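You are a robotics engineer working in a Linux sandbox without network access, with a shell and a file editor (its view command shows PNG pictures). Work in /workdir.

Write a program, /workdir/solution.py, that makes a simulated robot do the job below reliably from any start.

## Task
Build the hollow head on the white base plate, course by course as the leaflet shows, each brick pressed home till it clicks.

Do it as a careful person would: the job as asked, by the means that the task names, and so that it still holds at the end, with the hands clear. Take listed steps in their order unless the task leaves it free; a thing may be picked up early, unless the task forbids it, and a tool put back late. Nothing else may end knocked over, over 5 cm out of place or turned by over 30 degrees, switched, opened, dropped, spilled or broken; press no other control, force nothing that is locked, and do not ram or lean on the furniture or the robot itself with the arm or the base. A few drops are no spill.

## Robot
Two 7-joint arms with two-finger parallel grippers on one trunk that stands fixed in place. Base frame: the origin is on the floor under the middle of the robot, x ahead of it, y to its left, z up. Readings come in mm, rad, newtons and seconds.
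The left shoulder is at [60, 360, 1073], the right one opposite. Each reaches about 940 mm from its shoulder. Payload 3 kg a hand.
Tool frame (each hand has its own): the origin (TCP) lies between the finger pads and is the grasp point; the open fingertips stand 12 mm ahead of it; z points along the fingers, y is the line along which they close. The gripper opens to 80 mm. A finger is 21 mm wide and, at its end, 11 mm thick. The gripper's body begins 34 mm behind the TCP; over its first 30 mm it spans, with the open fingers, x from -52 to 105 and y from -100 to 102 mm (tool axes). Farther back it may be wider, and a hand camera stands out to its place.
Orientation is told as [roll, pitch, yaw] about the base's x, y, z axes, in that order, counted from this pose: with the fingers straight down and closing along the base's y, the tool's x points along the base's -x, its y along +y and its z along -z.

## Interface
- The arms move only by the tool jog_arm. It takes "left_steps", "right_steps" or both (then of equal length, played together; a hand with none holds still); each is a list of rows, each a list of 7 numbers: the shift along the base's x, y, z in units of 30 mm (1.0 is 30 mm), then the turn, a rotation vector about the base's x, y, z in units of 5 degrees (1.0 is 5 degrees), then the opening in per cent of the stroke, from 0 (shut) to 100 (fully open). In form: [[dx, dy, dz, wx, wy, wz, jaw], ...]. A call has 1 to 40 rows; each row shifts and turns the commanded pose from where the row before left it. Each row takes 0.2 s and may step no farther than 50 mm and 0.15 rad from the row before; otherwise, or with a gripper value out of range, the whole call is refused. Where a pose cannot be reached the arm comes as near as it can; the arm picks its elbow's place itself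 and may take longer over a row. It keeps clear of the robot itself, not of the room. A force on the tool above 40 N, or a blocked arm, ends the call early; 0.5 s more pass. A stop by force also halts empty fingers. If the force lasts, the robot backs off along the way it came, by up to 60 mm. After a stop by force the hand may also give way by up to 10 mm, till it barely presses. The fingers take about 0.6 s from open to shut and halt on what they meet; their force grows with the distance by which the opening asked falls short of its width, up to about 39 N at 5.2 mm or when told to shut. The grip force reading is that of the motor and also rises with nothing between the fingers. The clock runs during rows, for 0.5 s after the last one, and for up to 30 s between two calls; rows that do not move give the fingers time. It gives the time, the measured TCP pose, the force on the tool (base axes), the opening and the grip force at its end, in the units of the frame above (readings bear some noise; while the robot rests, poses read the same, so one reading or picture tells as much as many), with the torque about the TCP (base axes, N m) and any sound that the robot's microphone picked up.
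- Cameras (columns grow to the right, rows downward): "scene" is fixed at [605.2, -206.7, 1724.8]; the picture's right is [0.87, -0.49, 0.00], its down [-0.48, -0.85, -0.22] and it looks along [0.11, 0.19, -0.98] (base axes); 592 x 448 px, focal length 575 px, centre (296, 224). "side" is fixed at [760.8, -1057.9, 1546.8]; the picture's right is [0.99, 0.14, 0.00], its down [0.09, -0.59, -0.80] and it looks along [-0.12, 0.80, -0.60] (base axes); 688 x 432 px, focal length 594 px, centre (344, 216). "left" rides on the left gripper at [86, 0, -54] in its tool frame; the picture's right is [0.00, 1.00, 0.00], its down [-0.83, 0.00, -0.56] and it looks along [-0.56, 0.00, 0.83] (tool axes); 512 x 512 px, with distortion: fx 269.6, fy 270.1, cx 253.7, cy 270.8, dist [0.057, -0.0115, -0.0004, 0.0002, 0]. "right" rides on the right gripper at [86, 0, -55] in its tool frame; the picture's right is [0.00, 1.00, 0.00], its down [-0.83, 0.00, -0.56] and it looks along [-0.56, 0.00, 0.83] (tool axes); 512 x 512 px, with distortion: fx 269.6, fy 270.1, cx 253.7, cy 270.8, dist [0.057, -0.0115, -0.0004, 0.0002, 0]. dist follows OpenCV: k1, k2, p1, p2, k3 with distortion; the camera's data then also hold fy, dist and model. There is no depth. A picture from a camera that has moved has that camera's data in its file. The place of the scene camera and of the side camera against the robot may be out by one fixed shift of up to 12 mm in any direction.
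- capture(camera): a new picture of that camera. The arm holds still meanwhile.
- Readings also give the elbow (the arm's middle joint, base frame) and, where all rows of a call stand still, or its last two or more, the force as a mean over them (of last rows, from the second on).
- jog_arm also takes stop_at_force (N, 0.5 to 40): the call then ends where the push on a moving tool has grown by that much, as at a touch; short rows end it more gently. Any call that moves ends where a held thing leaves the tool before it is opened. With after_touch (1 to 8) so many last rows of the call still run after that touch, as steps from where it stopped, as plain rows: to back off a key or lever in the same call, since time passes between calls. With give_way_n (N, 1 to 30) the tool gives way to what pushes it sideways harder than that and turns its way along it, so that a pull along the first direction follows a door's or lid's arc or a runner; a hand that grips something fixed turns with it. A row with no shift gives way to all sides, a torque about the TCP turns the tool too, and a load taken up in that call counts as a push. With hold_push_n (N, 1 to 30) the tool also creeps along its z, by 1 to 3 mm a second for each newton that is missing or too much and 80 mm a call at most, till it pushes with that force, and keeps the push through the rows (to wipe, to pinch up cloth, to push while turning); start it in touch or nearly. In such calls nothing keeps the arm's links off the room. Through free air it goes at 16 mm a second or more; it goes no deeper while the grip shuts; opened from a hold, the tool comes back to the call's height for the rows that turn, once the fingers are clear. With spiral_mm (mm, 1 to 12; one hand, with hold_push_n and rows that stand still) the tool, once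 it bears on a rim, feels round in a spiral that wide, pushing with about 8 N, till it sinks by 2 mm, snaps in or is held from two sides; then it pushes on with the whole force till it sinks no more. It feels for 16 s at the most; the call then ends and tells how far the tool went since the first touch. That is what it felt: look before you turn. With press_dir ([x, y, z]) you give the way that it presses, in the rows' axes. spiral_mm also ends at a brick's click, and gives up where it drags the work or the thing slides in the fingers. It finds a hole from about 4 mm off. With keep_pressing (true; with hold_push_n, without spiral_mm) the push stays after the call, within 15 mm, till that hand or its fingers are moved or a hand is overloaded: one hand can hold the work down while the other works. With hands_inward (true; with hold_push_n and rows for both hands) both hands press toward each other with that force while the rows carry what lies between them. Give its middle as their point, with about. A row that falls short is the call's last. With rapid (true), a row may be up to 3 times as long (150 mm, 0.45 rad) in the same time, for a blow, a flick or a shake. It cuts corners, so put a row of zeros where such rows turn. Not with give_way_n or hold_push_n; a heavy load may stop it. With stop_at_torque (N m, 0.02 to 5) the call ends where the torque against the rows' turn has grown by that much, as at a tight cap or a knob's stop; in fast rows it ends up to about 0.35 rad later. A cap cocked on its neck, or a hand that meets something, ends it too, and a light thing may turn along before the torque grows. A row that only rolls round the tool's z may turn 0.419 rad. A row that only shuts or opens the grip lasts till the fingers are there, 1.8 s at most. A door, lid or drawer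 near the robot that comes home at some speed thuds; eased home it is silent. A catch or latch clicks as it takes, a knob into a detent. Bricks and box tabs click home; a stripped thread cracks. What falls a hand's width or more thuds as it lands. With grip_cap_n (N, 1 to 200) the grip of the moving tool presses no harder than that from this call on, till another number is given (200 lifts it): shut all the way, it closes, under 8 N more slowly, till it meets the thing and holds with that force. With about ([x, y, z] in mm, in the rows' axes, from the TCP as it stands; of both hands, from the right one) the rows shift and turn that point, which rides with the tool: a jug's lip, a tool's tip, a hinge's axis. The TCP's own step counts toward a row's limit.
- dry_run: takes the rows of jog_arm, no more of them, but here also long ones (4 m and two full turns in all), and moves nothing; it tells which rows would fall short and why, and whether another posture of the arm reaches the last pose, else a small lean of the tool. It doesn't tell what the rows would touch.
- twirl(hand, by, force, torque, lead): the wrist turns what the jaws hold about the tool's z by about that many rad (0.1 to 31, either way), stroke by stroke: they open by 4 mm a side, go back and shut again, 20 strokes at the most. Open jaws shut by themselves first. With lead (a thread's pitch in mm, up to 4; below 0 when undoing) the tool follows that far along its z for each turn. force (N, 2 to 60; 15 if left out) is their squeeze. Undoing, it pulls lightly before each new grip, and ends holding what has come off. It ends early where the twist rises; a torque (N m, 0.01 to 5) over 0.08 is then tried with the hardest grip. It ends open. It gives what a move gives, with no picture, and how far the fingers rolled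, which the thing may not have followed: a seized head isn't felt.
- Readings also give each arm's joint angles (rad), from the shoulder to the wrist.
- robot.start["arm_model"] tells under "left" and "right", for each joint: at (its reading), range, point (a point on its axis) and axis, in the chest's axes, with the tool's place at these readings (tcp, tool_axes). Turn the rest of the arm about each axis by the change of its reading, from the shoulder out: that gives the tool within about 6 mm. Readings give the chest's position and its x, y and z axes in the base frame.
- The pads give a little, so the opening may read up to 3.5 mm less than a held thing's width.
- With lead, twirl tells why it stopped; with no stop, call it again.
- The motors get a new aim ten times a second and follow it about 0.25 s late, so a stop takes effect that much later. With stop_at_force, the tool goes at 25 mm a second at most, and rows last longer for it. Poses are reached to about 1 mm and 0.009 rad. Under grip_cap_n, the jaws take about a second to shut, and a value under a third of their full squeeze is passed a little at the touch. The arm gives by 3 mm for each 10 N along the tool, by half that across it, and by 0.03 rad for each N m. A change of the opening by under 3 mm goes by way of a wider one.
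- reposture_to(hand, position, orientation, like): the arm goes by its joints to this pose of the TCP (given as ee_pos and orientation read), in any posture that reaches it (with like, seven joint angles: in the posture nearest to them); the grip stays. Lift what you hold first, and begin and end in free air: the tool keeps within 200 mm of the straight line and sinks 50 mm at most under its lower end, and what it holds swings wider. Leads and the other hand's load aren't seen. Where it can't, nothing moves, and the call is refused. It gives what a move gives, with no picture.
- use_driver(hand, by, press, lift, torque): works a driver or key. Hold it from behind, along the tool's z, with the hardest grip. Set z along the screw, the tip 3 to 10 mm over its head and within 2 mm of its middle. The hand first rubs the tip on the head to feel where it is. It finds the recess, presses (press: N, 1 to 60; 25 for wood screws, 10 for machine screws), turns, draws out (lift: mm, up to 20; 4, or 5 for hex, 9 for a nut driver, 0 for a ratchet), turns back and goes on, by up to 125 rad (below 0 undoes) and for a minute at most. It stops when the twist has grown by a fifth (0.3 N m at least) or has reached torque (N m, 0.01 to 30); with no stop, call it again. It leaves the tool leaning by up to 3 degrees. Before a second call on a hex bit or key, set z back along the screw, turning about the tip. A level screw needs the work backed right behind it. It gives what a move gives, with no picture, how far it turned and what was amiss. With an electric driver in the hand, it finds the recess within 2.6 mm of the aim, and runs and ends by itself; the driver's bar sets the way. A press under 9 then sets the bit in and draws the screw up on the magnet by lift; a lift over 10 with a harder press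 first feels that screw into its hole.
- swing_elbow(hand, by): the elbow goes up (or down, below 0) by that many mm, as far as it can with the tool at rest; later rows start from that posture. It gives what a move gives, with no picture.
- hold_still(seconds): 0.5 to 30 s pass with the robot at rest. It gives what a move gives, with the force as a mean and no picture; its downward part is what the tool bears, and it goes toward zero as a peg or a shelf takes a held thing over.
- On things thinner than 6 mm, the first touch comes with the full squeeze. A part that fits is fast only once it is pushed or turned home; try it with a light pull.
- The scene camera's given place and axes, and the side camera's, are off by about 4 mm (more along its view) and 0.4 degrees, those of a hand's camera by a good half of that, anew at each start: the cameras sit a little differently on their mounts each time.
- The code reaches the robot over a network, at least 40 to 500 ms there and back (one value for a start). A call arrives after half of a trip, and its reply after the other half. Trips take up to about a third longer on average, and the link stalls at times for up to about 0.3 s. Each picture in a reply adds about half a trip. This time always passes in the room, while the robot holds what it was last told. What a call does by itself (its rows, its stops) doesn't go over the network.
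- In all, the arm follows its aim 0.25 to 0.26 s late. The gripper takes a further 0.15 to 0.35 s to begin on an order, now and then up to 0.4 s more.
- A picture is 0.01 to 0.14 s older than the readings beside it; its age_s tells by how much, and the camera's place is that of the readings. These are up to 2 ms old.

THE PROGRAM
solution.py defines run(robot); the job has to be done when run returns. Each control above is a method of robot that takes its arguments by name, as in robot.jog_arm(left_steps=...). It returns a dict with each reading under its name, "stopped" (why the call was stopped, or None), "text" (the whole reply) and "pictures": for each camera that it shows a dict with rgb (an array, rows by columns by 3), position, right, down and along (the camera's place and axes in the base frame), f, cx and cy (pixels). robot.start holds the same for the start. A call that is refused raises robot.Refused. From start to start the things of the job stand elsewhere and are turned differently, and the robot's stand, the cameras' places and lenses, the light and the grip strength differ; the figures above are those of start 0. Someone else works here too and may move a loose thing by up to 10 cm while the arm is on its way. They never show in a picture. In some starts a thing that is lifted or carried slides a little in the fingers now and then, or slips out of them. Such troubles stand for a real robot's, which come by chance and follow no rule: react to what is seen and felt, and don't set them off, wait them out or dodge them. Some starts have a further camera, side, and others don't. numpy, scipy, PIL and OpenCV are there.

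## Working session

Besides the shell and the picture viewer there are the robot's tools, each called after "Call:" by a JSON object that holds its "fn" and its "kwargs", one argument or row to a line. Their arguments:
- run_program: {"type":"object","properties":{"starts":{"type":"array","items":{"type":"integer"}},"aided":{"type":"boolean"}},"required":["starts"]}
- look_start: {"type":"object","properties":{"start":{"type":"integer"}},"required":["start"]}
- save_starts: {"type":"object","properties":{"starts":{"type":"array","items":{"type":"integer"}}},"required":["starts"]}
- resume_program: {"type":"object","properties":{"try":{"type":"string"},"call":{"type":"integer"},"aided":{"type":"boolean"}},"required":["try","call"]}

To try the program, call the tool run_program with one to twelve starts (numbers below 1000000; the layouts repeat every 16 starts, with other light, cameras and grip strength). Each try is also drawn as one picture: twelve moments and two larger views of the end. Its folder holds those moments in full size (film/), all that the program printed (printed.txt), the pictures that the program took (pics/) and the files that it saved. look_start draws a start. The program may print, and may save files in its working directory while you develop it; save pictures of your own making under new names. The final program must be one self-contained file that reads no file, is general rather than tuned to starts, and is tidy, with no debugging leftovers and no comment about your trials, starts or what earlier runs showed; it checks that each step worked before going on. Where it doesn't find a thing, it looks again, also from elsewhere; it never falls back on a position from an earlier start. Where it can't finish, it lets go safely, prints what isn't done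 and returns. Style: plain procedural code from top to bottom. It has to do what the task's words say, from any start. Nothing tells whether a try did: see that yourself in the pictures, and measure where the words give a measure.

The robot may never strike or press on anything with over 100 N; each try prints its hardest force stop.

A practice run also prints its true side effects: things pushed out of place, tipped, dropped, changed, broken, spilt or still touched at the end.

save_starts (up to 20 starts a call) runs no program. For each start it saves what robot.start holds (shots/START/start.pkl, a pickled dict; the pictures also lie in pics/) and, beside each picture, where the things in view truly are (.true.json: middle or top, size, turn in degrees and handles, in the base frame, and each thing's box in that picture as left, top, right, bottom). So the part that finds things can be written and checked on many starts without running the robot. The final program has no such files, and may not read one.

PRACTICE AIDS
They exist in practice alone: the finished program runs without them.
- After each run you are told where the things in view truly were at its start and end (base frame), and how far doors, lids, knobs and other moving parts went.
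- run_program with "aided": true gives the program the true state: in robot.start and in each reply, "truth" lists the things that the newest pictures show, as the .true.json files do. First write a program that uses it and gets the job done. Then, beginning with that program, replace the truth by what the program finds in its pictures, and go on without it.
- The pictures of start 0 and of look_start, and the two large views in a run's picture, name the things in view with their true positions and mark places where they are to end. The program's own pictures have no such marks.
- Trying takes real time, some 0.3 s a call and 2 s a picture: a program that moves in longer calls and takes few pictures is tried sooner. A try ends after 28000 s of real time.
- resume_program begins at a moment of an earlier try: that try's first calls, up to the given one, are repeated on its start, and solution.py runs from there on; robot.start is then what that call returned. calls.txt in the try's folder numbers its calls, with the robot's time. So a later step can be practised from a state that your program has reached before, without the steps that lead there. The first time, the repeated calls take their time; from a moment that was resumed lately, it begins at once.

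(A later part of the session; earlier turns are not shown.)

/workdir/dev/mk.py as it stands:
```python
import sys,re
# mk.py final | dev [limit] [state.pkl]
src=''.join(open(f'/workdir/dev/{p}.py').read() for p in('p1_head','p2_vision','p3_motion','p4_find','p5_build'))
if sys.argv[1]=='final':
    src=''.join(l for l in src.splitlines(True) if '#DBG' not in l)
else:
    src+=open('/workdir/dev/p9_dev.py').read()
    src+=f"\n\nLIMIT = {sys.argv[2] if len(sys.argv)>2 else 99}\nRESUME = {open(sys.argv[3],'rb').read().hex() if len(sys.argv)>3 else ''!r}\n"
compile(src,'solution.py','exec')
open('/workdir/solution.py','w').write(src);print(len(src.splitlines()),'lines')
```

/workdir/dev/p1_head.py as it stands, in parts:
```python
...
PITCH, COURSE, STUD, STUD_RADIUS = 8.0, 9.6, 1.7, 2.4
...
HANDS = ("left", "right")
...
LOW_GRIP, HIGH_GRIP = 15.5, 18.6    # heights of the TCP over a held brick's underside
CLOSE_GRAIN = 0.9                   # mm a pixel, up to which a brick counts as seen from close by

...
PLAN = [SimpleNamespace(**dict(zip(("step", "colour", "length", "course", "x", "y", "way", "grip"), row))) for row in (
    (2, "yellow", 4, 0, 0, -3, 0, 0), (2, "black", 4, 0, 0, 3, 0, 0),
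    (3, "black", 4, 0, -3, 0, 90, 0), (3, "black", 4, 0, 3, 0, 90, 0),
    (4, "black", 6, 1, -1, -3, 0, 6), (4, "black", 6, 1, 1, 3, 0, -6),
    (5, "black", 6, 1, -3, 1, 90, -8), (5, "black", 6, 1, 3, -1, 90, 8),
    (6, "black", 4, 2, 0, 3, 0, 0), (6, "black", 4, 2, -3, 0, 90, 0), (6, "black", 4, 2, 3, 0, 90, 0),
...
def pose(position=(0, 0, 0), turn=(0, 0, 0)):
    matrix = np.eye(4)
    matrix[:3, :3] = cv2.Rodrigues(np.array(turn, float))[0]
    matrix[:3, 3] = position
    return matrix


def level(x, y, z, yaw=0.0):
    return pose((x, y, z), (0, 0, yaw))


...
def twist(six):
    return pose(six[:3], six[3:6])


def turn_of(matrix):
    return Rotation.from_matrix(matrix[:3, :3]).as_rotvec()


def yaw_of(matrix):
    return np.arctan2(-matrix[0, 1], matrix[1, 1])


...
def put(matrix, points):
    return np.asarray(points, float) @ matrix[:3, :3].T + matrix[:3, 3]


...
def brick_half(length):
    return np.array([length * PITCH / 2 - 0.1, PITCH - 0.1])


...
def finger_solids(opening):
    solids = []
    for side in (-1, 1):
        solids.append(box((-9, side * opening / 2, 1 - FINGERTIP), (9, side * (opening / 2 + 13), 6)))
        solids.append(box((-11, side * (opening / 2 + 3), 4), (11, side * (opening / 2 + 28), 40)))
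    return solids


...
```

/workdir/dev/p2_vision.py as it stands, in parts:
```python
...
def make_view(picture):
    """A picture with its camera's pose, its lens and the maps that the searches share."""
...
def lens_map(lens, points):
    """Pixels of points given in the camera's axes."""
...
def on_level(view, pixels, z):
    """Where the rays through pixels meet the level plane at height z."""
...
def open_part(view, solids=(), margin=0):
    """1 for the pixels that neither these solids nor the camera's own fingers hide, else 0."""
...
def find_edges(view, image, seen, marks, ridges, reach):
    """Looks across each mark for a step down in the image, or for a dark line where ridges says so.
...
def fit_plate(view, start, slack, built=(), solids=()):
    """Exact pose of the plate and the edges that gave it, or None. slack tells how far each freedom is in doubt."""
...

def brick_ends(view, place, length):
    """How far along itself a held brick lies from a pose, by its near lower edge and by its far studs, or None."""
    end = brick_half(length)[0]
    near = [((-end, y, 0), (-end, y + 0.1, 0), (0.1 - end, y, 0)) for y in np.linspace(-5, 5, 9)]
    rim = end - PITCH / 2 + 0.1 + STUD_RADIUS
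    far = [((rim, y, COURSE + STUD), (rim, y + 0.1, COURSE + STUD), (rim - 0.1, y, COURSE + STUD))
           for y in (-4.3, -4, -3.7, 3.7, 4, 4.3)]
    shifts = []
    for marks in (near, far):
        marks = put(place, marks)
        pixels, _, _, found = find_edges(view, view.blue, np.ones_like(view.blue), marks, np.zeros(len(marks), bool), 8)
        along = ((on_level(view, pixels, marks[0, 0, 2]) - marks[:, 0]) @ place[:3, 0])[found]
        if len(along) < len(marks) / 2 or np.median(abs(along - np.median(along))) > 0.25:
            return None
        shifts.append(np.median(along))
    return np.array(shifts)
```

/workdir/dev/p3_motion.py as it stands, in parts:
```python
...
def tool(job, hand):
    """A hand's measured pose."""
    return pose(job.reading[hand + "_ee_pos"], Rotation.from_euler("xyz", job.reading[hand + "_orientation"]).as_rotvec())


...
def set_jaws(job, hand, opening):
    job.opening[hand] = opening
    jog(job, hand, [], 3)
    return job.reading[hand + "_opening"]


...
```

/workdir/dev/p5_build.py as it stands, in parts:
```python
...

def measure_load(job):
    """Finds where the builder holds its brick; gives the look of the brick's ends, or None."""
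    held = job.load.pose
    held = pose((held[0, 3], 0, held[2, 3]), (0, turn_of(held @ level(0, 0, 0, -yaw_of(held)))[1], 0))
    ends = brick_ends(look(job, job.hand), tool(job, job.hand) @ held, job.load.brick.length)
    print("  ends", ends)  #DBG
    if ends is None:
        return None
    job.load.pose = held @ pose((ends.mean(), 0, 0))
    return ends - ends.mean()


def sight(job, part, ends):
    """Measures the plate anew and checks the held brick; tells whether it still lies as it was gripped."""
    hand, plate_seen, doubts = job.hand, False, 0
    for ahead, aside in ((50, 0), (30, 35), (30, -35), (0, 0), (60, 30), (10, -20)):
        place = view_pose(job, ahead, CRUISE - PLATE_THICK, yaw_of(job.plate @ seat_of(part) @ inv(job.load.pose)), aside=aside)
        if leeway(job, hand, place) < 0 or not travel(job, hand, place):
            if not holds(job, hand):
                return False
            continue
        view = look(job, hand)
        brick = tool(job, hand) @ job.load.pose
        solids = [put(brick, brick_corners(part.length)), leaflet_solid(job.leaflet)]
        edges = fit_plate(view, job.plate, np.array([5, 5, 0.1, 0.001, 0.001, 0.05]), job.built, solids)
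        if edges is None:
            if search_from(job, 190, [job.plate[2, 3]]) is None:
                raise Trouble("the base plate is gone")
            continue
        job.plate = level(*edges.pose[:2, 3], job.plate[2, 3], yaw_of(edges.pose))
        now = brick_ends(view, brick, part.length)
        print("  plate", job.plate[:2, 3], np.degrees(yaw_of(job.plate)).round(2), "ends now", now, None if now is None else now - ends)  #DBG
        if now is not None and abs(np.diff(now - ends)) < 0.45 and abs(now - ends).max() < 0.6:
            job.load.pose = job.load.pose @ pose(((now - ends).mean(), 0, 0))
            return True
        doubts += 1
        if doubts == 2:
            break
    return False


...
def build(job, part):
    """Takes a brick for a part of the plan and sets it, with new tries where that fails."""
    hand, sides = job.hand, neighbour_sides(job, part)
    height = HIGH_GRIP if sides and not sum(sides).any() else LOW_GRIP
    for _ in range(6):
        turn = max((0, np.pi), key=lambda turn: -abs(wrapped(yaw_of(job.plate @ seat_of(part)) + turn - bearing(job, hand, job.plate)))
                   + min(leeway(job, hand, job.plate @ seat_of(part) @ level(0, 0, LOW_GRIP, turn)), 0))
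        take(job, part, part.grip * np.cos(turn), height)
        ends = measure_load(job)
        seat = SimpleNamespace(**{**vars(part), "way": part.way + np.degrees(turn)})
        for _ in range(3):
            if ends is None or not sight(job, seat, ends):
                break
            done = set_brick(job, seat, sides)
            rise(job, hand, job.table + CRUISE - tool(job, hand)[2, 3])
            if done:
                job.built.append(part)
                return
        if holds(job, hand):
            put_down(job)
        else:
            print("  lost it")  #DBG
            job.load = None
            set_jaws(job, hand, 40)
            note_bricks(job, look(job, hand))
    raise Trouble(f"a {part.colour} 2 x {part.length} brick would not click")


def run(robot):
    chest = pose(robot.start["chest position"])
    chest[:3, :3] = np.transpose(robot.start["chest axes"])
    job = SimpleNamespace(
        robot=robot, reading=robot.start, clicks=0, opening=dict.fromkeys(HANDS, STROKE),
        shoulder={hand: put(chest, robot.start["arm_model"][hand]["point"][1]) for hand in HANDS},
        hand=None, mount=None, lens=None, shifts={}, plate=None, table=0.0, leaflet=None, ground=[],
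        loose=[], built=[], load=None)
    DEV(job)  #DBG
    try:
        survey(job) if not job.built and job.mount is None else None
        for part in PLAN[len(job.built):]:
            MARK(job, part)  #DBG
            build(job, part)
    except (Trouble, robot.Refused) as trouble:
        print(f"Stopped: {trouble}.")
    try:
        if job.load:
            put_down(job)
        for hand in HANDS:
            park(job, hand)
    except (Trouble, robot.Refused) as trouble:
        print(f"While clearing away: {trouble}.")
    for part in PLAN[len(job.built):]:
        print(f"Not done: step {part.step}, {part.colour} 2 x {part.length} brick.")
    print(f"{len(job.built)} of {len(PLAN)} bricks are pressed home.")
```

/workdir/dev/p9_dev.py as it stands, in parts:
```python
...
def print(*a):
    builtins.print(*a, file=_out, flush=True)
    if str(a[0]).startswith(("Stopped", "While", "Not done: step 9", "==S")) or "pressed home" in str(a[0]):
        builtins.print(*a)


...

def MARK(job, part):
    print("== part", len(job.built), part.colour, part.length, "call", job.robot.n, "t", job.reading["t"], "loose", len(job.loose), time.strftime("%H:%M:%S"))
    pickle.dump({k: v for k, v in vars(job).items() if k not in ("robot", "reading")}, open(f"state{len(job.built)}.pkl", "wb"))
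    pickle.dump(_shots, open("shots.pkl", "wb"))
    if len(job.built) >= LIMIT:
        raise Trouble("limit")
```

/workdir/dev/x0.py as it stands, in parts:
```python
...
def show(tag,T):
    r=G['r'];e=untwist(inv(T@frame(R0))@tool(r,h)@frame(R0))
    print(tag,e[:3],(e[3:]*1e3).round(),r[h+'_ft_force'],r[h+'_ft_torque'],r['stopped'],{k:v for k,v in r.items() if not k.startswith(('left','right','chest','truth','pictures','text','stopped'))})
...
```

Call:
{"fn": "run_program", "kwargs": {
  "starts": [6]
}}

```text
start 6: the program ran to its end; ended at 182 s after 116 calls; force stops 0; side effects: none; picture: runs/007_start6/film.png
truly, at the start (base frame, mm): white base plate middle [552.0, -12.0, 742.0], turned 1.0 degrees; black two-by-four brick middle [647.0, -246.0, 746.0], turned 56.0 degrees; yellow two-by-four brick middle [385.0, 182.0, 746.0], turned 166.0 degrees; black two-by-four brick middle [745.0, -191.0, 746.0], turned -1.0 degrees; black two-by-four brick middle [837.0, -224.0, 746.0], turned -129.0 degrees; black two-by-six brick middle [511.0, 155.0, 746.0], turned -119.0 degrees; black two-by-six brick middle [619.0, -182.0, 746.0], turned -47.0 degrees; black two-by-six brick middle [445.0, 158.0, 746.0], turned 33.0 degrees; black two-by-six brick middle [517.0, -171.0, 746.0], turned -44.0 degrees; black two-by-four brick middle [665.0, -121.0, 746.0], turned 16.0 degrees; black two-by-four brick middle [403.0, 3.0, 746.0], turned 112.0 degrees; black two-by-four brick middle [424.0, -62.0, 746.0], turned -20.0 degrees; yellow two-by-two brick middle [372.0, -29.0, 746.0], turned -41.0 degrees; black two-by-two brick middle [316.0, 36.0, 746.0], turned 154.0 degrees; yellow two-by-two brick middle [664.0, -50.0,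 746.0], turned -11.0 degrees; black two-by-four brick middle [380.0, 68.0, 746.0], turned -49.0 degrees
truly, at the end (base frame, mm): white base plate middle [552.0, -12.0, 742.0], turned 1.0 degrees; black two-by-four brick middle [647.0, -246.0, 746.0], turned 56.0 degrees; yellow two-by-four brick middle [554.0, 89.0, 746.0], turned -173.0 degrees; black two-by-four brick middle [745.0, -191.0, 746.0], turned -1.0 degrees; black two-by-four brick middle [837.0, -224.0, 746.0], turned -129.0 degrees; black two-by-six brick middle [511.0, 155.0, 746.0], turned -119.0 degrees; black two-by-six brick middle [619.0, -182.0, 746.0], turned -47.0 degrees; black two-by-six brick middle [445.0, 158.0, 746.0], turned 33.0 degrees; black two-by-six brick middle [517.0, -171.0, 746.0], turned -44.0 degrees; black two-by-four brick middle [665.0, -121.0, 746.0], turned 16.0 degrees; black two-by-four brick middle [403.0, 3.0, 746.0], turned 112.0 degrees; black two-by-four brick middle [424.0, -62.0, 746.0], turned -20.0 degrees; yellow two-by-two brick middle [372.0, -29.0, 746.0], turned -41.0 degrees; black two-by-two brick middle [316.0, 36.0, 746.0], turned 154.0 degrees; yellow two-by-two brick middle [664.0, -50.0, 746.0], turned -11.0 degrees; black two-by-four brick middle [380.0, 68.0, 746.0], turned -49.0 degrees
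Stopped: a yellow 2 x 4 brick would not click.
Not done: step 9, yellow 2 x 3 brick.
Not done: step 9, yellow 2 x 3 brick.
0 of 18 bricks are pressed home.
```

```bash
cd /workdir; cat runs/007_start6/dbg.txt | cut -c1-200 | head -120
```

```text
  picture 3 scene
  picture 4 side
  picture 6 right
search plate (array([553., -14., 738.]), np.float64(-0.0))
leaflet [732.16  73.19 734.8 ] -46.5 {'scene': array([-3.,  3.,  0.]), 'side': array([ -6., -15.,   0.])}
  picture 8 right
search plate (array([553., -14., 743.]), np.float64(-0.0))
  picture 10 right
   plate [-0.67  1.83 -0.26] [-5.38 -2.19  6.95] [1.   1.   1.   1.   0.99] 704 0.17
  adjust [-0.03 -0.   -0.01] [-0.99  2.56  1.76] -0.10305010539273468 [-0.55 -0.2 ] [ 0.02 -0.14] [551.98 -11.6  742.49] 0.52 0.165
  picture 12 right
   plate [0.02 0.29 0.25] [-1.62  4.45  0.03] [1. 1. 1. 1. 1.] 708 0.17
  adjust [-0.02 -0.61 -0.49] [-1.16  6.44  1.82] -0.2972968894377847 [-0.41 -1.15] [-0.04  0.02] [551.21 -11.33 743.11] 0.6 0.207
  picture 14 right
   plate [ 0.93  0.25 -0.16] [ 3.18 -2.11 -1.03] [1.   1.   1.   1.   0.99] 687 0.17
  adjust [-1.32 -0.09 -0.91] [-0.77  5.15  1.65] -0.10997713783138695 [-0.54 -0.69] [-0.06 -0.02] [552.11 -12.46 743.24] 0.55 0.205
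  picture 16 right
   plate [-0.29  0.28  0.21] [ 2.85 -0.58  1.3 ] [1.   0.98 1.   1.   1.  ] 691 0.19
  adjust [-0.9   0.05 -0.83] [1.17 3.31 2.21] -0.13403030858209403 [-0.53 -1.27] [-0.15  0.11] [552.16 -12.27 743.25] 0.48 0.221
  picture 18 right
   plate [-0.27 -0.15 -0.18] [ 2.7   2.66 -0.29] [1.   1.   1.   1.   0.98] 700 0.17
  adjust [-1.18 -0.11 -0.79] [1.49 3.71 2.94] -0.2749559499935307 [-1.11 -1.61] [-0.1   0.07] [552.   -12.21 743.35] 0.48 0.257
  picture 20 right
   plate [ 0.02 -0.03  0.12] [-2.06  1.93 -0.6 ] [1.   1.   1.   1.   0.99] 701 0.17
  adjust [-1.21 -0.03 -0.79] [1.57 3.91 2.65] -0.3143619099586621 [-1.09 -1.56] [-0.09  0.06] [552.02 -12.24 743.42] 0.49 0.246
  picture 22 right
   plate [0.49 0.19 0.  ] [0.64 2.1  0.2 ] [1. 1. 1. 1. 1.] 692 0.18
  adjust [-0.85 -0.46 -0.91] [-0.7   3.73  1.84] -0.007282062287409956 [-0.79 -1.57] [-0.03 -0.04] [552.09 -12.07 743.28] 0.51 0.283
  picture 24 right
   plate [-0.31 -0.1  -0.01] [ 0.52  1.81 -0.85] [1.   1.   1.   1.   0.99] 681 0.18
  adjust [-1.19 -0.39 -1.02] [-0.57  5.59 -0.11] -0.002468578159551599 [-0.85 -1.45] [-0.04 -0.05] [552.03 -12.15 743.34] 0.65 0.293
  picture 26 right
   plate [ 0.15 -0.75 -1.31] [-52.99  -2.46  -0.91] [1.   0.7  0.28 1.   0.24] 257 0.35
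leaflet [729.01  72.98 740.14] -46.5 {'scene': array([-6.97,  4.85,  0.  ]), 'side': array([-6.97, -7.15,  0.  ])}
== part 0 yellow 4 call 26 t 48.9 loose 18 10:53:02
  picture 28 right
  seen yellow 4 [385.13 182.06] 166.5 0.44 opening 34.0
   settled 1 [-0.37  0.46  0.44] [-4.09 -4.16  0.39]
  gripped 14.9 36.5 [  0.3   -0.48 -15.05]
  picture 33 right
  ends [-0.23 -1.85]
  picture 35 right
   plate [-0.01 -0.13  0.18] [ 1.75 -1.35  0.4 ] [1. 1. 1. 1. 1.] 708 0.19
  plate [552.02 -12.28] 0.67 ends now [ 1.15 -0.01] [0.34 0.8 ]
  picture 37 right
   plate [-0.19  0.06  0.16] [ 5.11 -0.92  1.69] [1. 1. 1. 1. 1.] 707 0.13
  plate [551.83 -12.23] 0.77 ends now [ 1.05 -0.  ] [0.24 0.81]
  put down at [550.44  89.49 740.14]
  picture 43 right
  seen yellow 4 [553.23  90.07] 6.8 0.4 opening 34.0
   settled 1 [-0.17  0.57  0.44] [ 2.98  0.36 -3.19]
  gripped 14.4 37.3 [ -0.     0.62 -15.06]
  picture 48 right
  ends [ 0.05 -5.15]
  picture 50 right
   plate [ 0.18 -0.03  0.15] [ 1.6  -1.62 -1.29] [1. 1. 0. 1. 1.] 659 0.17
  plate [552.   -12.26] 0.7 ends now [2.92 1.44] [0.32 4.04]
  picture 52 right
   plate [0.05 0.28 0.12] [ 6.11 -0.99  1.16] [1. 1. 1. 1. 1.] 708 0.14
  plate [552.05 -11.97] 0.76 ends now [2.73 1.44] [0.13 4.04]
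  put down at [538.44 101.49 740.14]
  picture 58 right
  seen yellow 4 [540.66 100.92] 8.2 0.38 opening 34.0
   settled 3 [ 0.66 -0.18 -0.26] [ 2.39  4.39 -1.  ]
  gripped 14.8 36.9 [  0.58  -0.12 -15.76]
  picture 65 right
  ends [ 0.14 -4.82]
  picture 67 right
   plate [0.   0.01 0.02] [ 3.43 -2.63 -1.22] [1.   1.   1.   1.   0.99] 699 0.18
  plate [552.06 -11.96] 0.69 ends now [3.08 1.64] [0.6  4.12]
  picture 69 right
   plate [-0.06 -0.05 -0.02] [ 6.85  0.11 -0.21] [1. 1. 1. 1. 1.] 706 0.16
  plate [552.   -12.01] 0.68 ends now [2.61 1.54] [0.13 4.02]
  put down at [538.44 101.49 740.14]
  picture 75 right
  seen yellow 4 [540.75 100.89] 8.2 0.43 opening 34.0
   settled 0 [-0.25 -0.21 -0.46] [1.98 0.29 0.99]
  gripped 14.6 37.4 [ -0.25   0.05 -15.56]
  picture 79 right
  ends [ 0.23 -4.85]
  picture 81 right
   plate [ 0.13 -0.12 -0.  ] [ 2.94 -1.24 -0.69] [1. 1. 1. 1. 1.] 707 0.18
  plate [552.12 -12.13] 0.64 ends now [3.05 1.66] [0.51 4.2 ]
  picture 83 right
   plate [-0.01 -0.1   0.04] [ 4.63 -0.31  1.88] [1. 1. 1. 1. 1.] 708 0.15
  plate [552.11 -12.23] 0.75 ends now [2.85 1.51] [0.31 4.04]
  put down at [538.44 101.49 740.14]
  picture 89 right
  seen yellow 4 [541.04 102.06] 8.2 0.41 opening 34.0
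   settled 0 [-0.16 -0.14  0.44] [-4.67 -2.69  3.99]
  gripped 14.6 36.7 [ -0.14  -0.19 -15.06]
  picture 93 right
  ends [ 0.34 -1.36]
  picture 95 right
   plate [-0.04 -0.11 -0.04] [ 2.35 -2.67 -1.5 ] [1.   1.   1.   1.   0.99] 704 0.17
  plate [552.07 -12.35] 0.66 ends now [ 1.18 -0.05] [0.34 0.8 ]
  picture 97 right
   plate [0.11 0.41 0.39] [6.12 0.19 1.13] [1. 1. 1. 1. 1.] 707 0.15
  plate [552.18 -11.93] 0.73 ends now [ 0.83 -0.09] [-0.02  0.76]
  put down at [538.44 101.49 740.14]
  picture 103 right
  seen yellow 4 [540.49 102.34] 9.0 0.51 opening 34.0
   settled 0 [-0.71 -0.36  0.04] [-0.48  2.96 -3.92]
  gripped 14.8 37.3 [ -0.81  -0.24 -15.46]
  picture 107 right
  ends [-0.01 -4.92]
  picture 109 right
   plate [-0.17 -0.33 -0.09] [ 2.29 -1.88 -0.21] [1. 1. 1. 1. 1.] 706 0.17
  plate [552.01 -12.26] 0.72 ends now [2.92 1.76] [0.46 4.22]
  picture 111 right
   plate [0.05 0.13 0.03] [ 6.05 -0.72 -0.44] [1. 1. 1. 1. 1.] 708 0.15
  plate [552.06 -12.13] 0.69 ends now None None
  put down at [550.44  89.49 740.14]
   short [-2.55  1.07  1.84  0.   -0.    0.  ]  14.8
right_grip_force: 37.1
right_joint angles: [0.81, 0.712, -0.082, 1.723, 0.084, 0.709, 0.569]
right_elbow: [252.2, -171.3, 1257.1]
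right joints allow a turn about the tool's z of: [1.92, -4.712]
chest position: [-0.2, -0.1, 1073.0]
chest axes: [[1.0, 0.0, 0.0], [0.0, 1.0, 0.0], [0.0, 0.0, 1.0]]
```

```bash
cd /workdir; ls runs/007_start6/pics | head -20; sed -n 18,30p runs/007_start6/calls.txt | cut -c1-250; python3 -c "
import cv2,numpy as np
f=['033','035','037','048','050','111']
I=[cv2.resize(cv2.imread(f'runs/007_start6/pics/{n}_right.png')[300:430,190:320],(520,520),interpolation=cv2.INTER_CUBIC) for n in f]
B=[cv2.cvtColor(np.clip(i[...,0]*2.,0,255).astype('u1'),cv2.COLOR_GRAY2BGR) for i in I]
cv2.imwrite('view/a.png',np.vstack([np.hstack(I[:3]),np.hstack(B[:3])]))
"
cd dev; cat > t7.py <<'E'
import pickle,sys,json
exec(open('p1_head.py').read());exec(open('p2_vision.py').read());exec(open('p3_motion.py').read())
np.set_printoptions(linewidth=200,suppress=True,precision=2)
run=sys.argv[1]
for n,c,r,m,l in pickle.load(open(f'{run}/shots.pkl','rb')):
    if c in HANDS:
        p=json.load(open(f'{run}/pics/{n:03d}_{c}.json'));p['rgb']=np.zeros((9,9,3));C=make_view(p).camera
        H=tool(SimpleNamespace(reading=r),c);M=inv(H)@C
        print(n,H[:3,3],turn_of(H),M[:3,3],turn_of(M)*1e3,p['age_s'],np.array(r[c+'_joint angles']))
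E
python3 t7.py ../runs/007_start6
```

```text
000_left.json
000_left.png
000_right.json
000_right.png
000_scene.json
000_scene.png
000_side.json
000_side.png
004_scene.json
004_scene.png
005_side.json
005_side.png
008_right.json
008_right.png
011_right.json
011_right.png
013_right.json
013_right.png
016_right.json
016_right.png
18 35.2 s capture
19 39.6 s jog_arm
20 39.7 s capture
21 43.0 s jog_arm
22 43.1 s capture
23 46.8 s jog_arm
24 46.9 s capture
25 48.9 s jog_arm
26 49.0 s capture
27 56.6 s jog_arm
28 56.6 s capture
29 58.1 s jog_arm
30 61.3 s jog_arm[ WARN:0@0.043] global loadsave.cpp:275 findDecoder imread_('runs/007_start6/pics/035_right.png'): can't open/read file: check file path/integrity
Traceback (most recent call last):
  File "<string>", line 4, in <module>
    I=[cv2.resize(cv2.imread(f'runs/007_start6/pics/{n}_right.png')[300:430,190:320],(520,520),interpolation=cv2.INTER_CUBIC) for n in f]
                  ~~~~~~~~~~~~~~~~~~~~~~~~~~~~~~~~~~~~~~~~~~~~~~~~~^^^^^^^^^^^^^^^^^
TypeError: 'NoneType' object is not subscriptable
Traceback (most recent call last):
  File "/workdir/dev/t7.py", line 7, in <module>
    p=json.load(open(f'{run}/pics/{n:03d}_{c}.json'));p['rgb']=np.zeros((9,9,3));C=make_view(p).camera
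                ~~~~^^^^^^^^^^^^^^^^^^^^^^^^^^^^^^^^
FileNotFoundError: [Errno 2] No such file or directory: '../runs/007_start6/pics/006_right.json'
```

View /workdir/view/a.png

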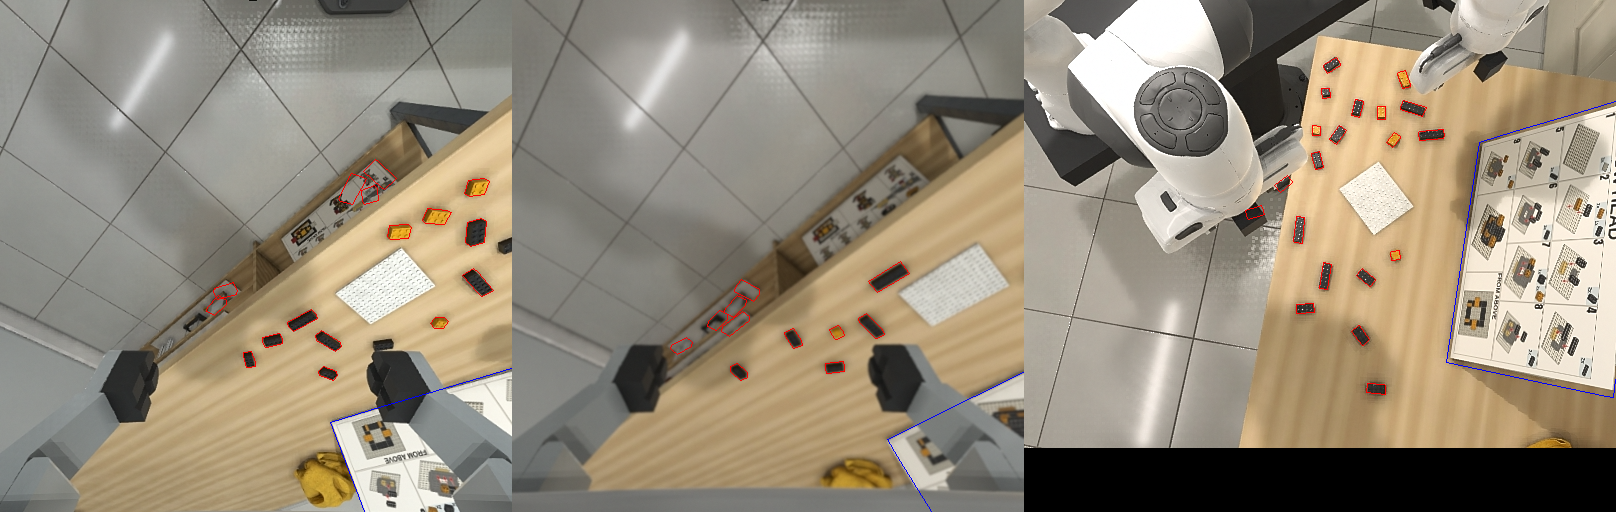

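```bash
cd /workdir/dev; cat > lib.py <<'E'
import pickle,sys,json,glob,re
for _p in ('p1_head','p2_vision','p3_motion','p4_find','p5_build'): exec(open(f'/workdir/dev/{_p}.py').read())
np.set_printoptions(linewidth=200,suppress=True,precision=2)
def rundir(n): return glob.glob(f'/workdir/runs/{int(n):03d}_*')[0]
def files(run):
    F=sorted([f for f in glob.glob(f'{run}/pics/*.png') if not f.split('/')[-1].startswith('000')],key=lambda f:int(f.split('/')[-1].split('_')[0]))
    N=[int(m) for m in re.findall(r'picture (\d+)',open(f'{run}/dbg.txt').read())]
    return dict(zip(N[::-1],F[::-1])) if len(F)>len(N) else dict(zip(N,F))
def picture(f):
    p=json.load(open(f[:-4]+'.json'));p['rgb']=cv2.imread(f)[...,::-1];return p
def shot(run,n):
    for k,c,r,m,l in pickle.load(open(f'{run}/shots.pkl','rb')):
        if k==n:
            v=make_view(picture(files(run)[n]));H=None
            if c in HANDS:
                H=tool(SimpleNamespace(reading=r),c);v.fingers=[put(H,s) for s in finger_solids(r[c+'_opening'])]
                if m is not None and norm((H@m)[:3,3]-v.camera[:3,3])<10: v.camera,v.lens=H@m,l
            return v,H,r
E
cat > show.py <<'E'
exec(open('/workdir/dev/lib.py').read())
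# show.py run n n n ... [crop=x0,y0,w]
run=rundir(sys.argv[1]);F=files(run);crop=[a for a in sys.argv if a.startswith('crop=')];I=[]
for a in sys.argv[2:]:
    if a.isdigit():
        i=cv2.imread(F[int(a)])
        if crop: x,y,w=map(int,crop[0][5:].split(','));i=i[y:y+w,x:x+w]
        i=cv2.resize(i,(512,512),interpolation=cv2.INTER_CUBIC);cv2.putText(i,a,(5,25),0,.8,(0,0,255),2);I.append(i)
        if 'blue' in sys.argv: I.append(cv2.cvtColor(np.clip(i[...,0]*2.,0,255).astype('u1'),cv2.COLOR_GRAY2BGR))
c=min(len(I),4 if len(I) in(4,7,8) or len(I)>9 else 3)
I+=[I[0]*0]*(-len(I)%c)
cv2.imwrite('/workdir/view/a.png',np.vstack([np.hstack(I[k:k+c]) for k in range(0,len(I),c)]))
E
python3 show.py 7 33 35 48 111 crop=190,300,130 blue
cat > t7.py <<'E'
exec(open('lib.py').read())
run=rundir(sys.argv[1]);F=files(run)
for n,c,r,m,l in pickle.load(open(f'{run}/shots.pkl','rb')):
    if c in HANDS:
        p=picture(F[n]);C=make_view(p).camera
        H=tool(SimpleNamespace(reading=r),c);M=inv(H)@C
        print(n,H[:3,3],turn_of(H),M[:3,3],turn_of(M)*1e3,p['age_s'],np.array(r[c+'_joint angles']),r['chest position'],np.array(r['chest axes'])[2])
E
python3 t7.py 7
```

```text
6 [ 568.3  -18.6 1077.1] [0.   0.01 0.59] [-86.     0.94  53.97] [1879.06 1880.49  576.05] 0.103 [ 0.33  0.2   0.28  1.8  -0.06  1.15  0.04] [-0.2, 0.0, 1073.0] [0. 0. 1.]
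8 [561.3  -6.7 889.2] [ 0.   -0.01  0.61] [-85.95   0.77  53.9 ] [1879.8  1882.56  575.07] 0.107 [ 0.37  0.44  0.25  1.98 -0.16  0.73  0.1 ] [-0.2, -0.1, 1073.0] [0. 0. 1.]
10 [577.9   3.3 853.7] [-0.    0.    0.62] [-86.23   0.83  54.43] [1880.06 1879.88  577.39] 0.103 [ 0.4   0.56  0.23  1.89 -0.19  0.71  0.12] [-0.1, -0.1, 1073.0] [0. 0. 1.]
12 [544.8 -17.1 825. ] [ 0.11 -0.33  0.6 ] [-86.25   0.62  54.27] [1878.14 1881.71  576.36] 0.102 [ 0.49  0.49  0.08  2.26 -0.33  0.05  0.28] [-0.2, -0.1, 1073.0] [0. 0. 1.]
14 [601.7 -15.7 815.8] [ 0.   -0.   -0.09] [-86.56   0.16  54.26] [1877.44 1882.1   578.71] 0.118 [ 0.54  0.64  0.03  1.85 -0.03  0.65  0.67] [-0.2, -0.1, 1073.0] [0. 0. 1.]
16 [552.3 -12.1 778. ] [ 0.   -0.   -0.78] [-86.37  -0.41  54.37] [1879.89 1879.61  579.4 ] 0.089 [ 0.71  0.64 -0.09  1.99  0.11  0.51  1.33] [-0.2, -0.1, 1073.0] [0. 0. 1.]
18 [584.1 -46.1 811.8] [ 0.13  0.33 -0.77] [-86.64  -0.32  54.34] [1879.29 1880.13  580.81] 0.119 [0.39 0.63 0.09 1.87 0.39 0.8  0.95] [-0.2, -0.1, 1073.0] [0. 0. 1.]
20 [589.8  14.1 811.3] [-0.11  0.34  0.6 ] [-85.78   0.84  54.31] [1879.84 1880.91  576.23] 0.1 [ 0.47  0.85  0.18  1.43 -0.14  1.22  0.08] [-0.2, -0.1, 1073.0] [0. 0. 1.]
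22 [552.2 -11.2 777.6] [-0.01  0.    0.96] [-85.91   0.91  54.38] [1880.54 1882.49  576.2 ] 0.115 [ 0.39  0.65  0.22  1.98 -0.27  0.54 -0.16] [-0.1, -0.1, 1073.0] [0. 0. 1.]
24 [530.9  32.5 815.1] [0.01 0.   2.01] [-84.55   0.39  54.31] [1882.86 1884.17  575.55] 0.116 [ 0.25  0.64  0.46  1.95 -0.43  0.66 -1.03] [-0.2, -0.1, 1073.0] [0. 0. 1.]
26 [555.4 -20.4 827.1] [ 0.34 -0.22  1.99] [-85.05   0.66  54.06] [1883.   1881.87  576.41] 0.119 [-0.17  0.68  0.72  2.05 -0.17  0.55 -1.45] [-0.2, -0.2, 1073.0] [ 0. -0.  1.]
```

View /workdir/view/a.png

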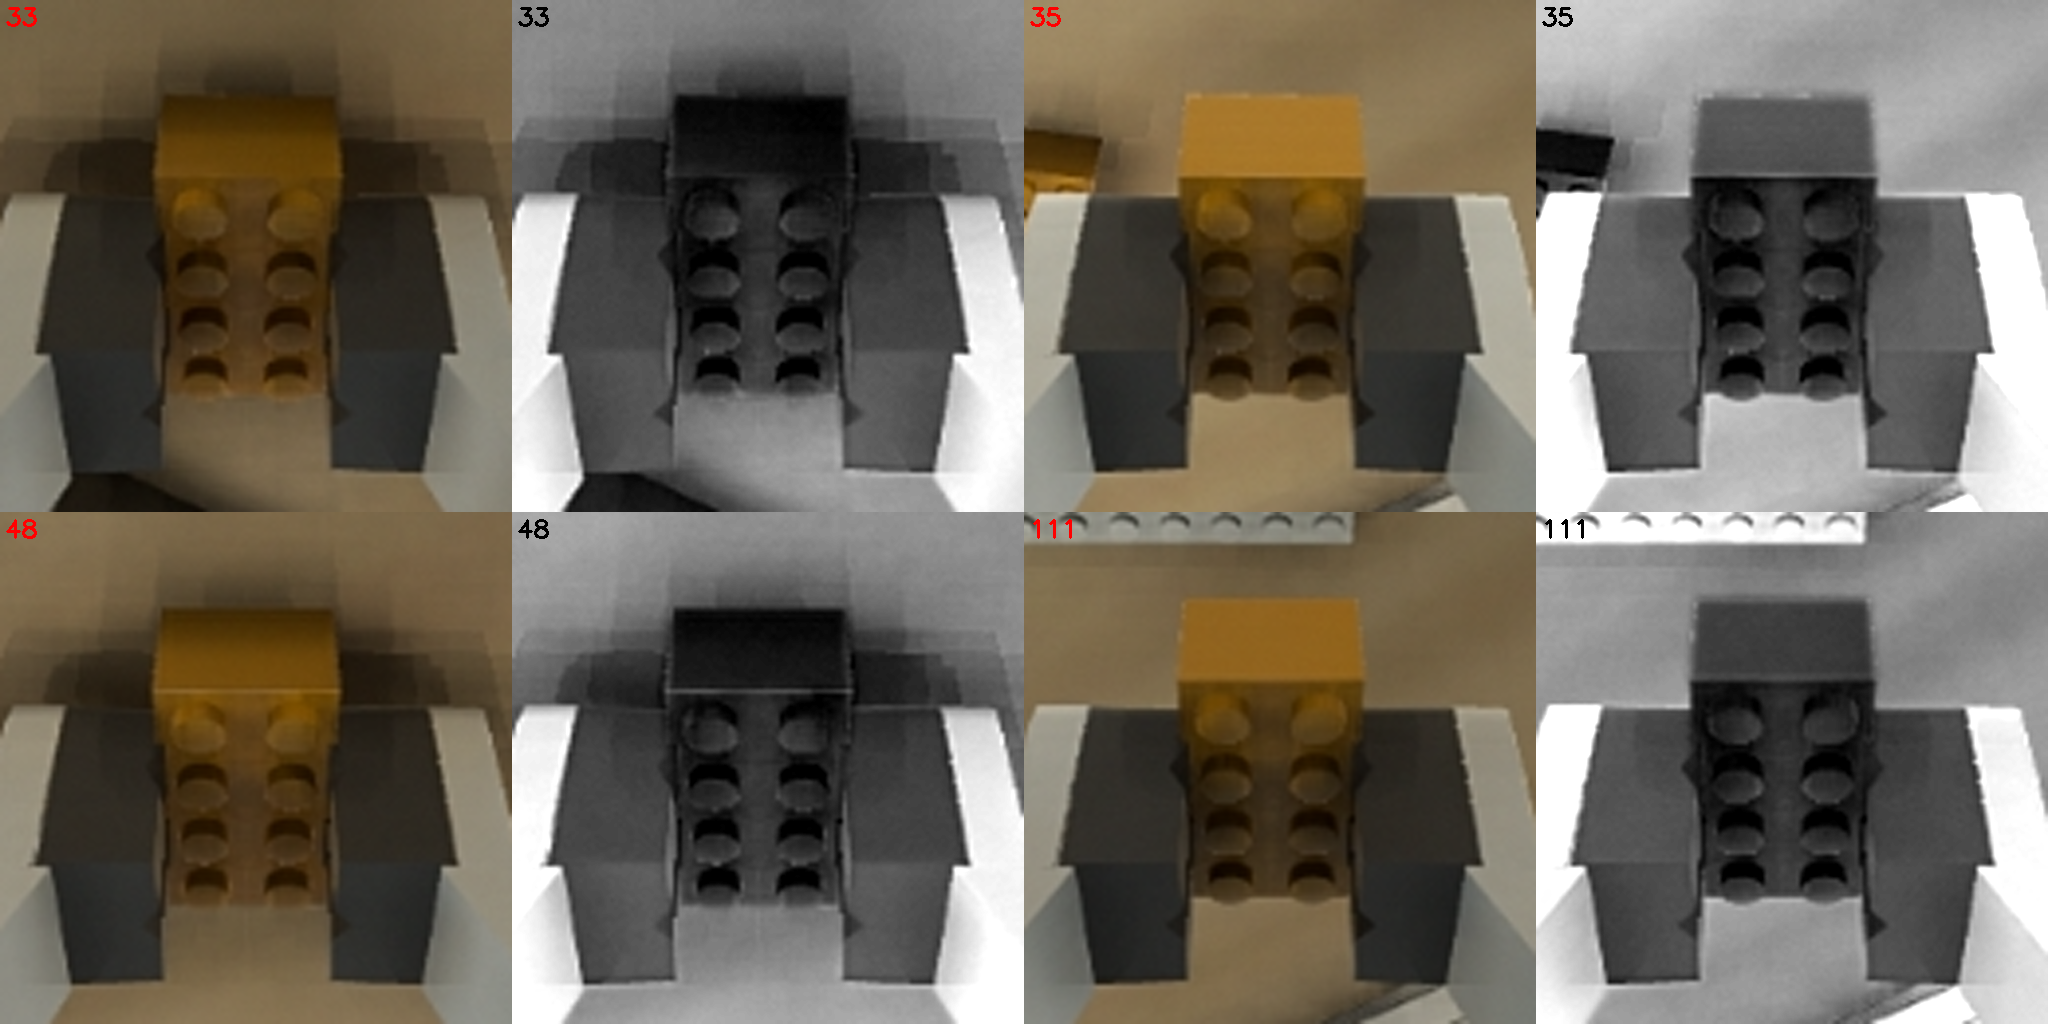

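```bash
cd /workdir/dev; cat > t8.py <<'E'
exec(open('lib.py').read())
run=rundir(sys.argv[1]);S=pickle.load(open(f'{run}/state0.pkl','rb'));job=SimpleNamespace(**S)
N=[n for n,c,*_ in pickle.load(open(f'{run}/shots.pkl','rb')) if c in HANDS][2:11]
shots=[]
for n in N:
    v,H,r=shot(run,n);lens0=make_view(picture(files(run)[n])).lens;v.camera,v.lens=H@job.mount,job.lens
    e=fit_plate(v,job.plate,np.array([5,5,5,.02,.02,.1]))
    if e: shots.append((H,e))
def run_(slack,pv=0):
    n=len(slack);sl=np.r_[slack,np.tile([.1,.1,.1,1e-3,1e-3,1e-3],len(shots))*(pv+1e-6)]
    def mis(c):
        M=job.mount@twist(c[:6]);L=lens0+np.r_[lens0[0]*c[6],lens0[1]*(c[6]+c[15]),c[7:9],c[16:20],0];P=job.plate@level(*c[9:13])
        return np.concatenate([((lens_map(L,put(inv(H@twist(c[n+6*k:n+6*k+6])@M)@P,e.points))-e.pixels)*e.across).sum(1)+np.where(e.studs,*c[13:15]) for k,(H,e) in enumerate(shots)]+[c/sl*2])
    f=least_squares(mis,np.zeros(len(sl)),x_scale=sl);c=f.x
    print('rms',f.fun[:-len(sl)].std().round(3),'mount',c[:3],c[3:6]*1e3,'f%',c[[6,15]]*100,c[7:9],'plate',job.plate[:3,3]+c[9:12],'bias',c[13:15],'dist',c[16:20]*1e3)
    if pv: print(c[n:].reshape(-1,6)*[1,1,1,1e3,1e3,1e3])
    return f
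b=np.r_[[3]*3,[.008]*3,.015,3,3,[30]*3,.3,.3,.3]
run_(np.r_[b,[1e-9]*5]);run_(np.r_[b,.01,1e-9,1e-9,1e-9,1e-9]);run_(np.r_[b,.01,.05,.05,.005,.005]);f=run_(np.r_[b,.01,.05,.05,.005,.005],5)
E
python3 t8.py 7; python3 show.py 7 10 16 18 22 24 26
```

```text
   plate [ 0.03 -0.06  0.11] [ 0.84 -1.27  1.28] [1.   1.   1.   1.   0.99] 702 0.18
   plate [-0.27 -0.05  0.19] [1.41 1.27 1.61] [1. 1. 1. 1. 1.] 708 0.18
   plate [ 0.07 -0.09  0.05] [ 2.27 -1.43 -0.4 ] [1.   1.   1.   1.   0.99] 687 0.19
   plate [0.02 0.24 0.14] [ 1.93 -1.26  1.51] [1. 1. 1. 1. 1.] 694 0.2
   plate [-0.07 -0.09 -0.31] [ 2.94  0.38 -0.3 ] [1.   1.   1.   1.   0.98] 700 0.17
   plate [-0.06 -0.04 -0.08] [-0.47  1.33 -0.31] [1.   1.   1.   1.   0.98] 700 0.16
   plate [ 0.27  0.12 -0.06] [1.29 1.1  0.28] [1. 1. 1. 1. 1.] 692 0.18
   plate [-0.08 -0.01  0.01] [-0.16  2.09 -0.6 ] [1.   1.   1.   1.   0.98] 680 0.17
   plate [ 0.15 -0.75 -1.31] [-52.99  -2.46  -0.91] [1.   0.7  0.28 1.   0.24] 257 0.35
rms 0.291 mount [-0.01  0.   -0.01] [ 0.01  0.16 -0.02] f% [0. 0.] [-0.83 -1.46] plate [552.03 -12.15 743.34] bias [-0.04 -0.04] dist [-0. -0. -0. -0.]
rms 0.284 mount [ 0.   -0.09  0.08] [0.42 0.19 0.01] f% [-0.2   0.21] [-0.79 -1.75] plate [552.03 -12.14 743.3 ] bias [-0.1   0.05] dist [-0. -0.  0. -0.]
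rms 0.282 mount [-0.04 -0.11  0.25] [-0.24 -1.07 -0.29] f% [-0.36  0.22] [-1.21 -1.59] plate [552.03 -12.14 743.31] bias [-0.09  0.05] dist [ 2.19 -4.9   0.   -0.79]
rms 0.165 mount [ 0.47  0.21 -0.06] [ 0.23 -0.62  0.62] f% [-0.07  0.03] [-0.08 -1.07] plate [551.99 -12.13 743.36] bias [-0.05 -0.04] dist [ 0.35 -0.86 -0.77  0.21]
[[ 0.08  0.03 -0.01  1.05  0.35 -0.73]
 [ 0.06 -0.02 -0.21 -0.46 -1.81 -0.19]
 [-0.12  0.05  0.03 -0.23  0.55  0.53]
 [ 0.13 -0.24 -0.19 -0.54 -0.42 -1.  ]
 [-0.04  0.11  0.27  0.05  0.65 -0.18]
 [ 0.08  0.04  0.11  0.34  0.29  0.23]
 [-0.21  0.12 -0.02  0.01  0.27  0.26]
 [ 0.01 -0.07  0.03 -0.36  0.26  0.64]]
```

View /workdir/view/a.png

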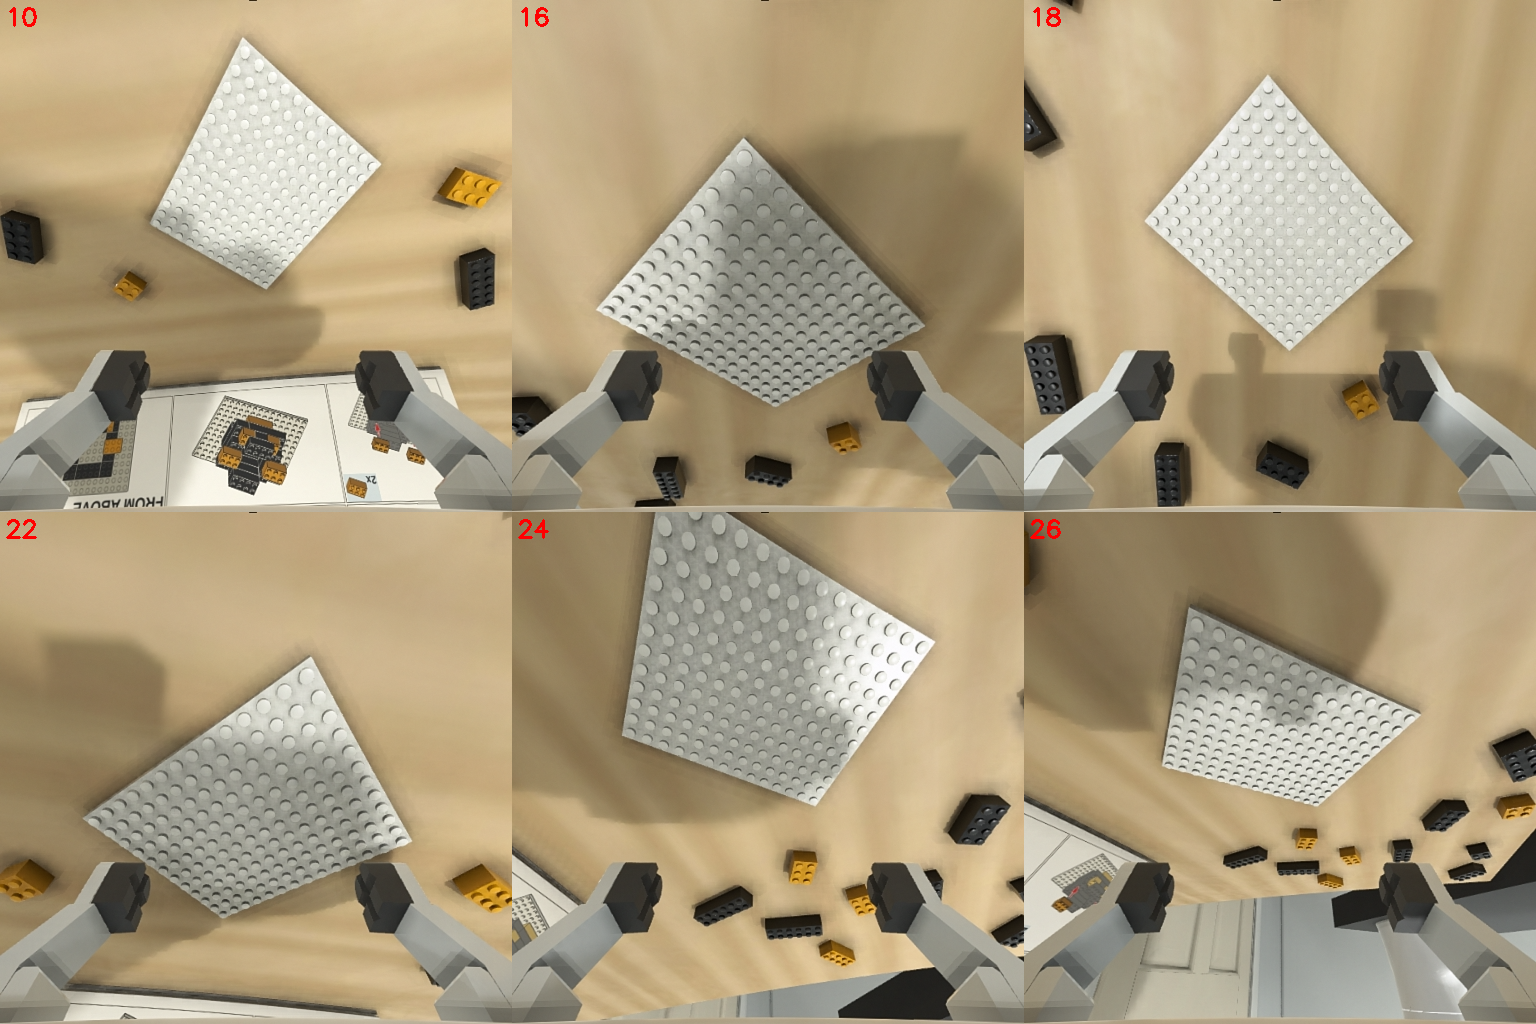

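```bash
cd /workdir/dev; python3 - <<'E'
s=open('p2_vision.py').read()
a=s.index('def brick_ends');s=s[:a]+'''def brick_ends(view, place, length):
    """How far along itself a held brick lies from a pose, by its near lower and its far upper edge, or None."""
    end, shifts = brick_half(length)[0], []
    for x, z, wide in ((-end, 0, 5), (end, COURSE, 0.6)):
        marks = put(place, [((x, y, z), (x, y + 0.1, z), (0.99 * x, y, z)) for y in np.linspace(-wide, wide, 7)])
        pixels, _, _, found = find_edges(view, -view.blue, open_part(view), marks[:, (0, 1, 2)], np.zeros(7, bool), 7)
        shifts.append(((on_level(view, pixels, marks[0, 0, 2]) - marks[:, 0]) @ place[:3, 0])[found])
    if any(len(shift) < 4 or np.median(abs(shift - np.median(shift))) > 0.25 for shift in shifts):
        return None
    return np.array([np.median(shift) for shift in shifts])


'''.replace('-view.blue, open_part(view), marks[:, (0, 1, 2)]','view.blue, np.ones_like(view.blue), marks')
open('p2_vision.py','w').write(s)
E
cat > t9.py <<'E'
exec(open('lib.py').read())
run=rundir(7);job=SimpleNamespace(**pickle.load(open(f'{run}/state0.pkl','rb')));F=files(run)
def ends(f,x,z,n=4):
    v=make_view(picture(f));v.camera,v.lens=job.mount,job.lens
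    return brick_ends(v,pose((x,0,z)),n)
for ns,x,z in [((33,35,37),.3,-15.05),((48,50,52),0,-15.06),((65,67,69),.58,-15.76),((79,81,83),-.25,-15.56),((93,95,97),-.14,-15.06),((107,109,111),-.81,-15.46)]:
    print([ends(F[n],x,z) for n in ns])
print([ends(f'../runs/006_start6/pics/{n}_right.png',0,-15.3) for n in('015','037','059','092','122')])
E
python3 t9.py
```

```text
[array([-0.34, -0.73]), array([ 0.03, -0.6 ]), array([-0.09, -0.62])]
[array([ 0.06, -0.44]), array([ 0.37, -0.61]), array([ 0.18, -0.6 ])]
[array([ 0.22, -0.78]), array([ 0.78, -0.54]), array([ 0.38, -0.54])]
[array([ 0.23, -0.14]), array([ 0.7 , -0.23]), array([ 0.56, -0.2 ])]
[array([ 0.29, -0.72]), array([ 0.62, -0.26]), array([ 0.29, -0.3 ])]
[array([ 0.04, -0.2 ]), array([ 0.49, -0.4 ]), array([ 0.41, -0.4 ])]
[array([0.65, 0.13]), None, array([0.62, 0.06]), array([0.64, 0.28]), array([0.61, 0.32])]
```

```bash
cd /workdir/dev; python3 - <<'E'
s=open('p2_vision.py').read()
s=s.replace("    return np.array([np.median(shift) for shift in shifts])","    return np.array([np.median(shift) for shift in shifts]) - END_BLUR * np.array([1, -1])")
open('p2_vision.py','w').write(s)
s=open('p1_head.py').read()
s=s.replace("CLOSE_GRAIN =","END_BLUR = 0.4                      # by which blur shortens each end of a held brick\nCLOSE_GRAIN =")
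open('p1_head.py','w').write(s)
s=open('p5_build.py').read()
a=s.index('def measure_load');b=s.index('def sight');s=s[:a]+s[b:]
s=s.replace("def sight(job, part, ends):","def sight(job, part):")
s=s.replace("    hand, plate_seen, doubts = job.hand, False, 0","    hand, doubts = job.hand, 0")
s=s.replace("np.array([5, 5, 0.1, 0.001, 0.001, 0.05])","np.array([5, 5, 0.01, 1e-5, 1e-5, 0.05])")
a=s.index('        now = brick_ends');b=s.index('        doubts += 1')
s=s[:a]+'''        ends = brick_ends(view, brick, part.length)
        print("  plate", job.plate[:2, 3], np.degrees(yaw_of(job.plate)).round(2), "ends", ends)  #DBG
        if ends is not None and abs(ends).max() < 0.9:
            job.load.pose = job.load.pose @ pose((ends @ (0.45, 0.2), 0, 0))
            return True
'''+s[b:]
s=s.replace("        ends = measure_load(job)\n","""        held = job.load.pose
        job.load.pose = pose((held[0, 3], 0, held[2, 3]), (0, turn_of(held @ level(0, 0, 0, -yaw_of(held)))[1], 0))
""")
s=s.replace("""        for _ in range(3):
            if ends is None or not sight(job, seat, ends):""","""        for _ in range(2):
            if not sight(job, seat):""")
s=s.replace('''    for part in PLAN[len(job.built):]:
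        print(f"Not''','''    MARK(job, None)  #DBG
    for part in PLAN[len(job.built):]:
        print(f"Not''')
open('p5_build.py','w').write(s)
s=open('p9_dev.py').read()
s=s.replace('''def MARK(job, part):
''','''def MARK(job, part):
    if part is None:
        return pickle.dump(_shots, open("shots.pkl", "wb"))
''').replace('"Not done: step 9", ','')
open('p9_dev.py','w').write(s)
E
python3 mk.py dev 8
```

```text
1118 lines
```

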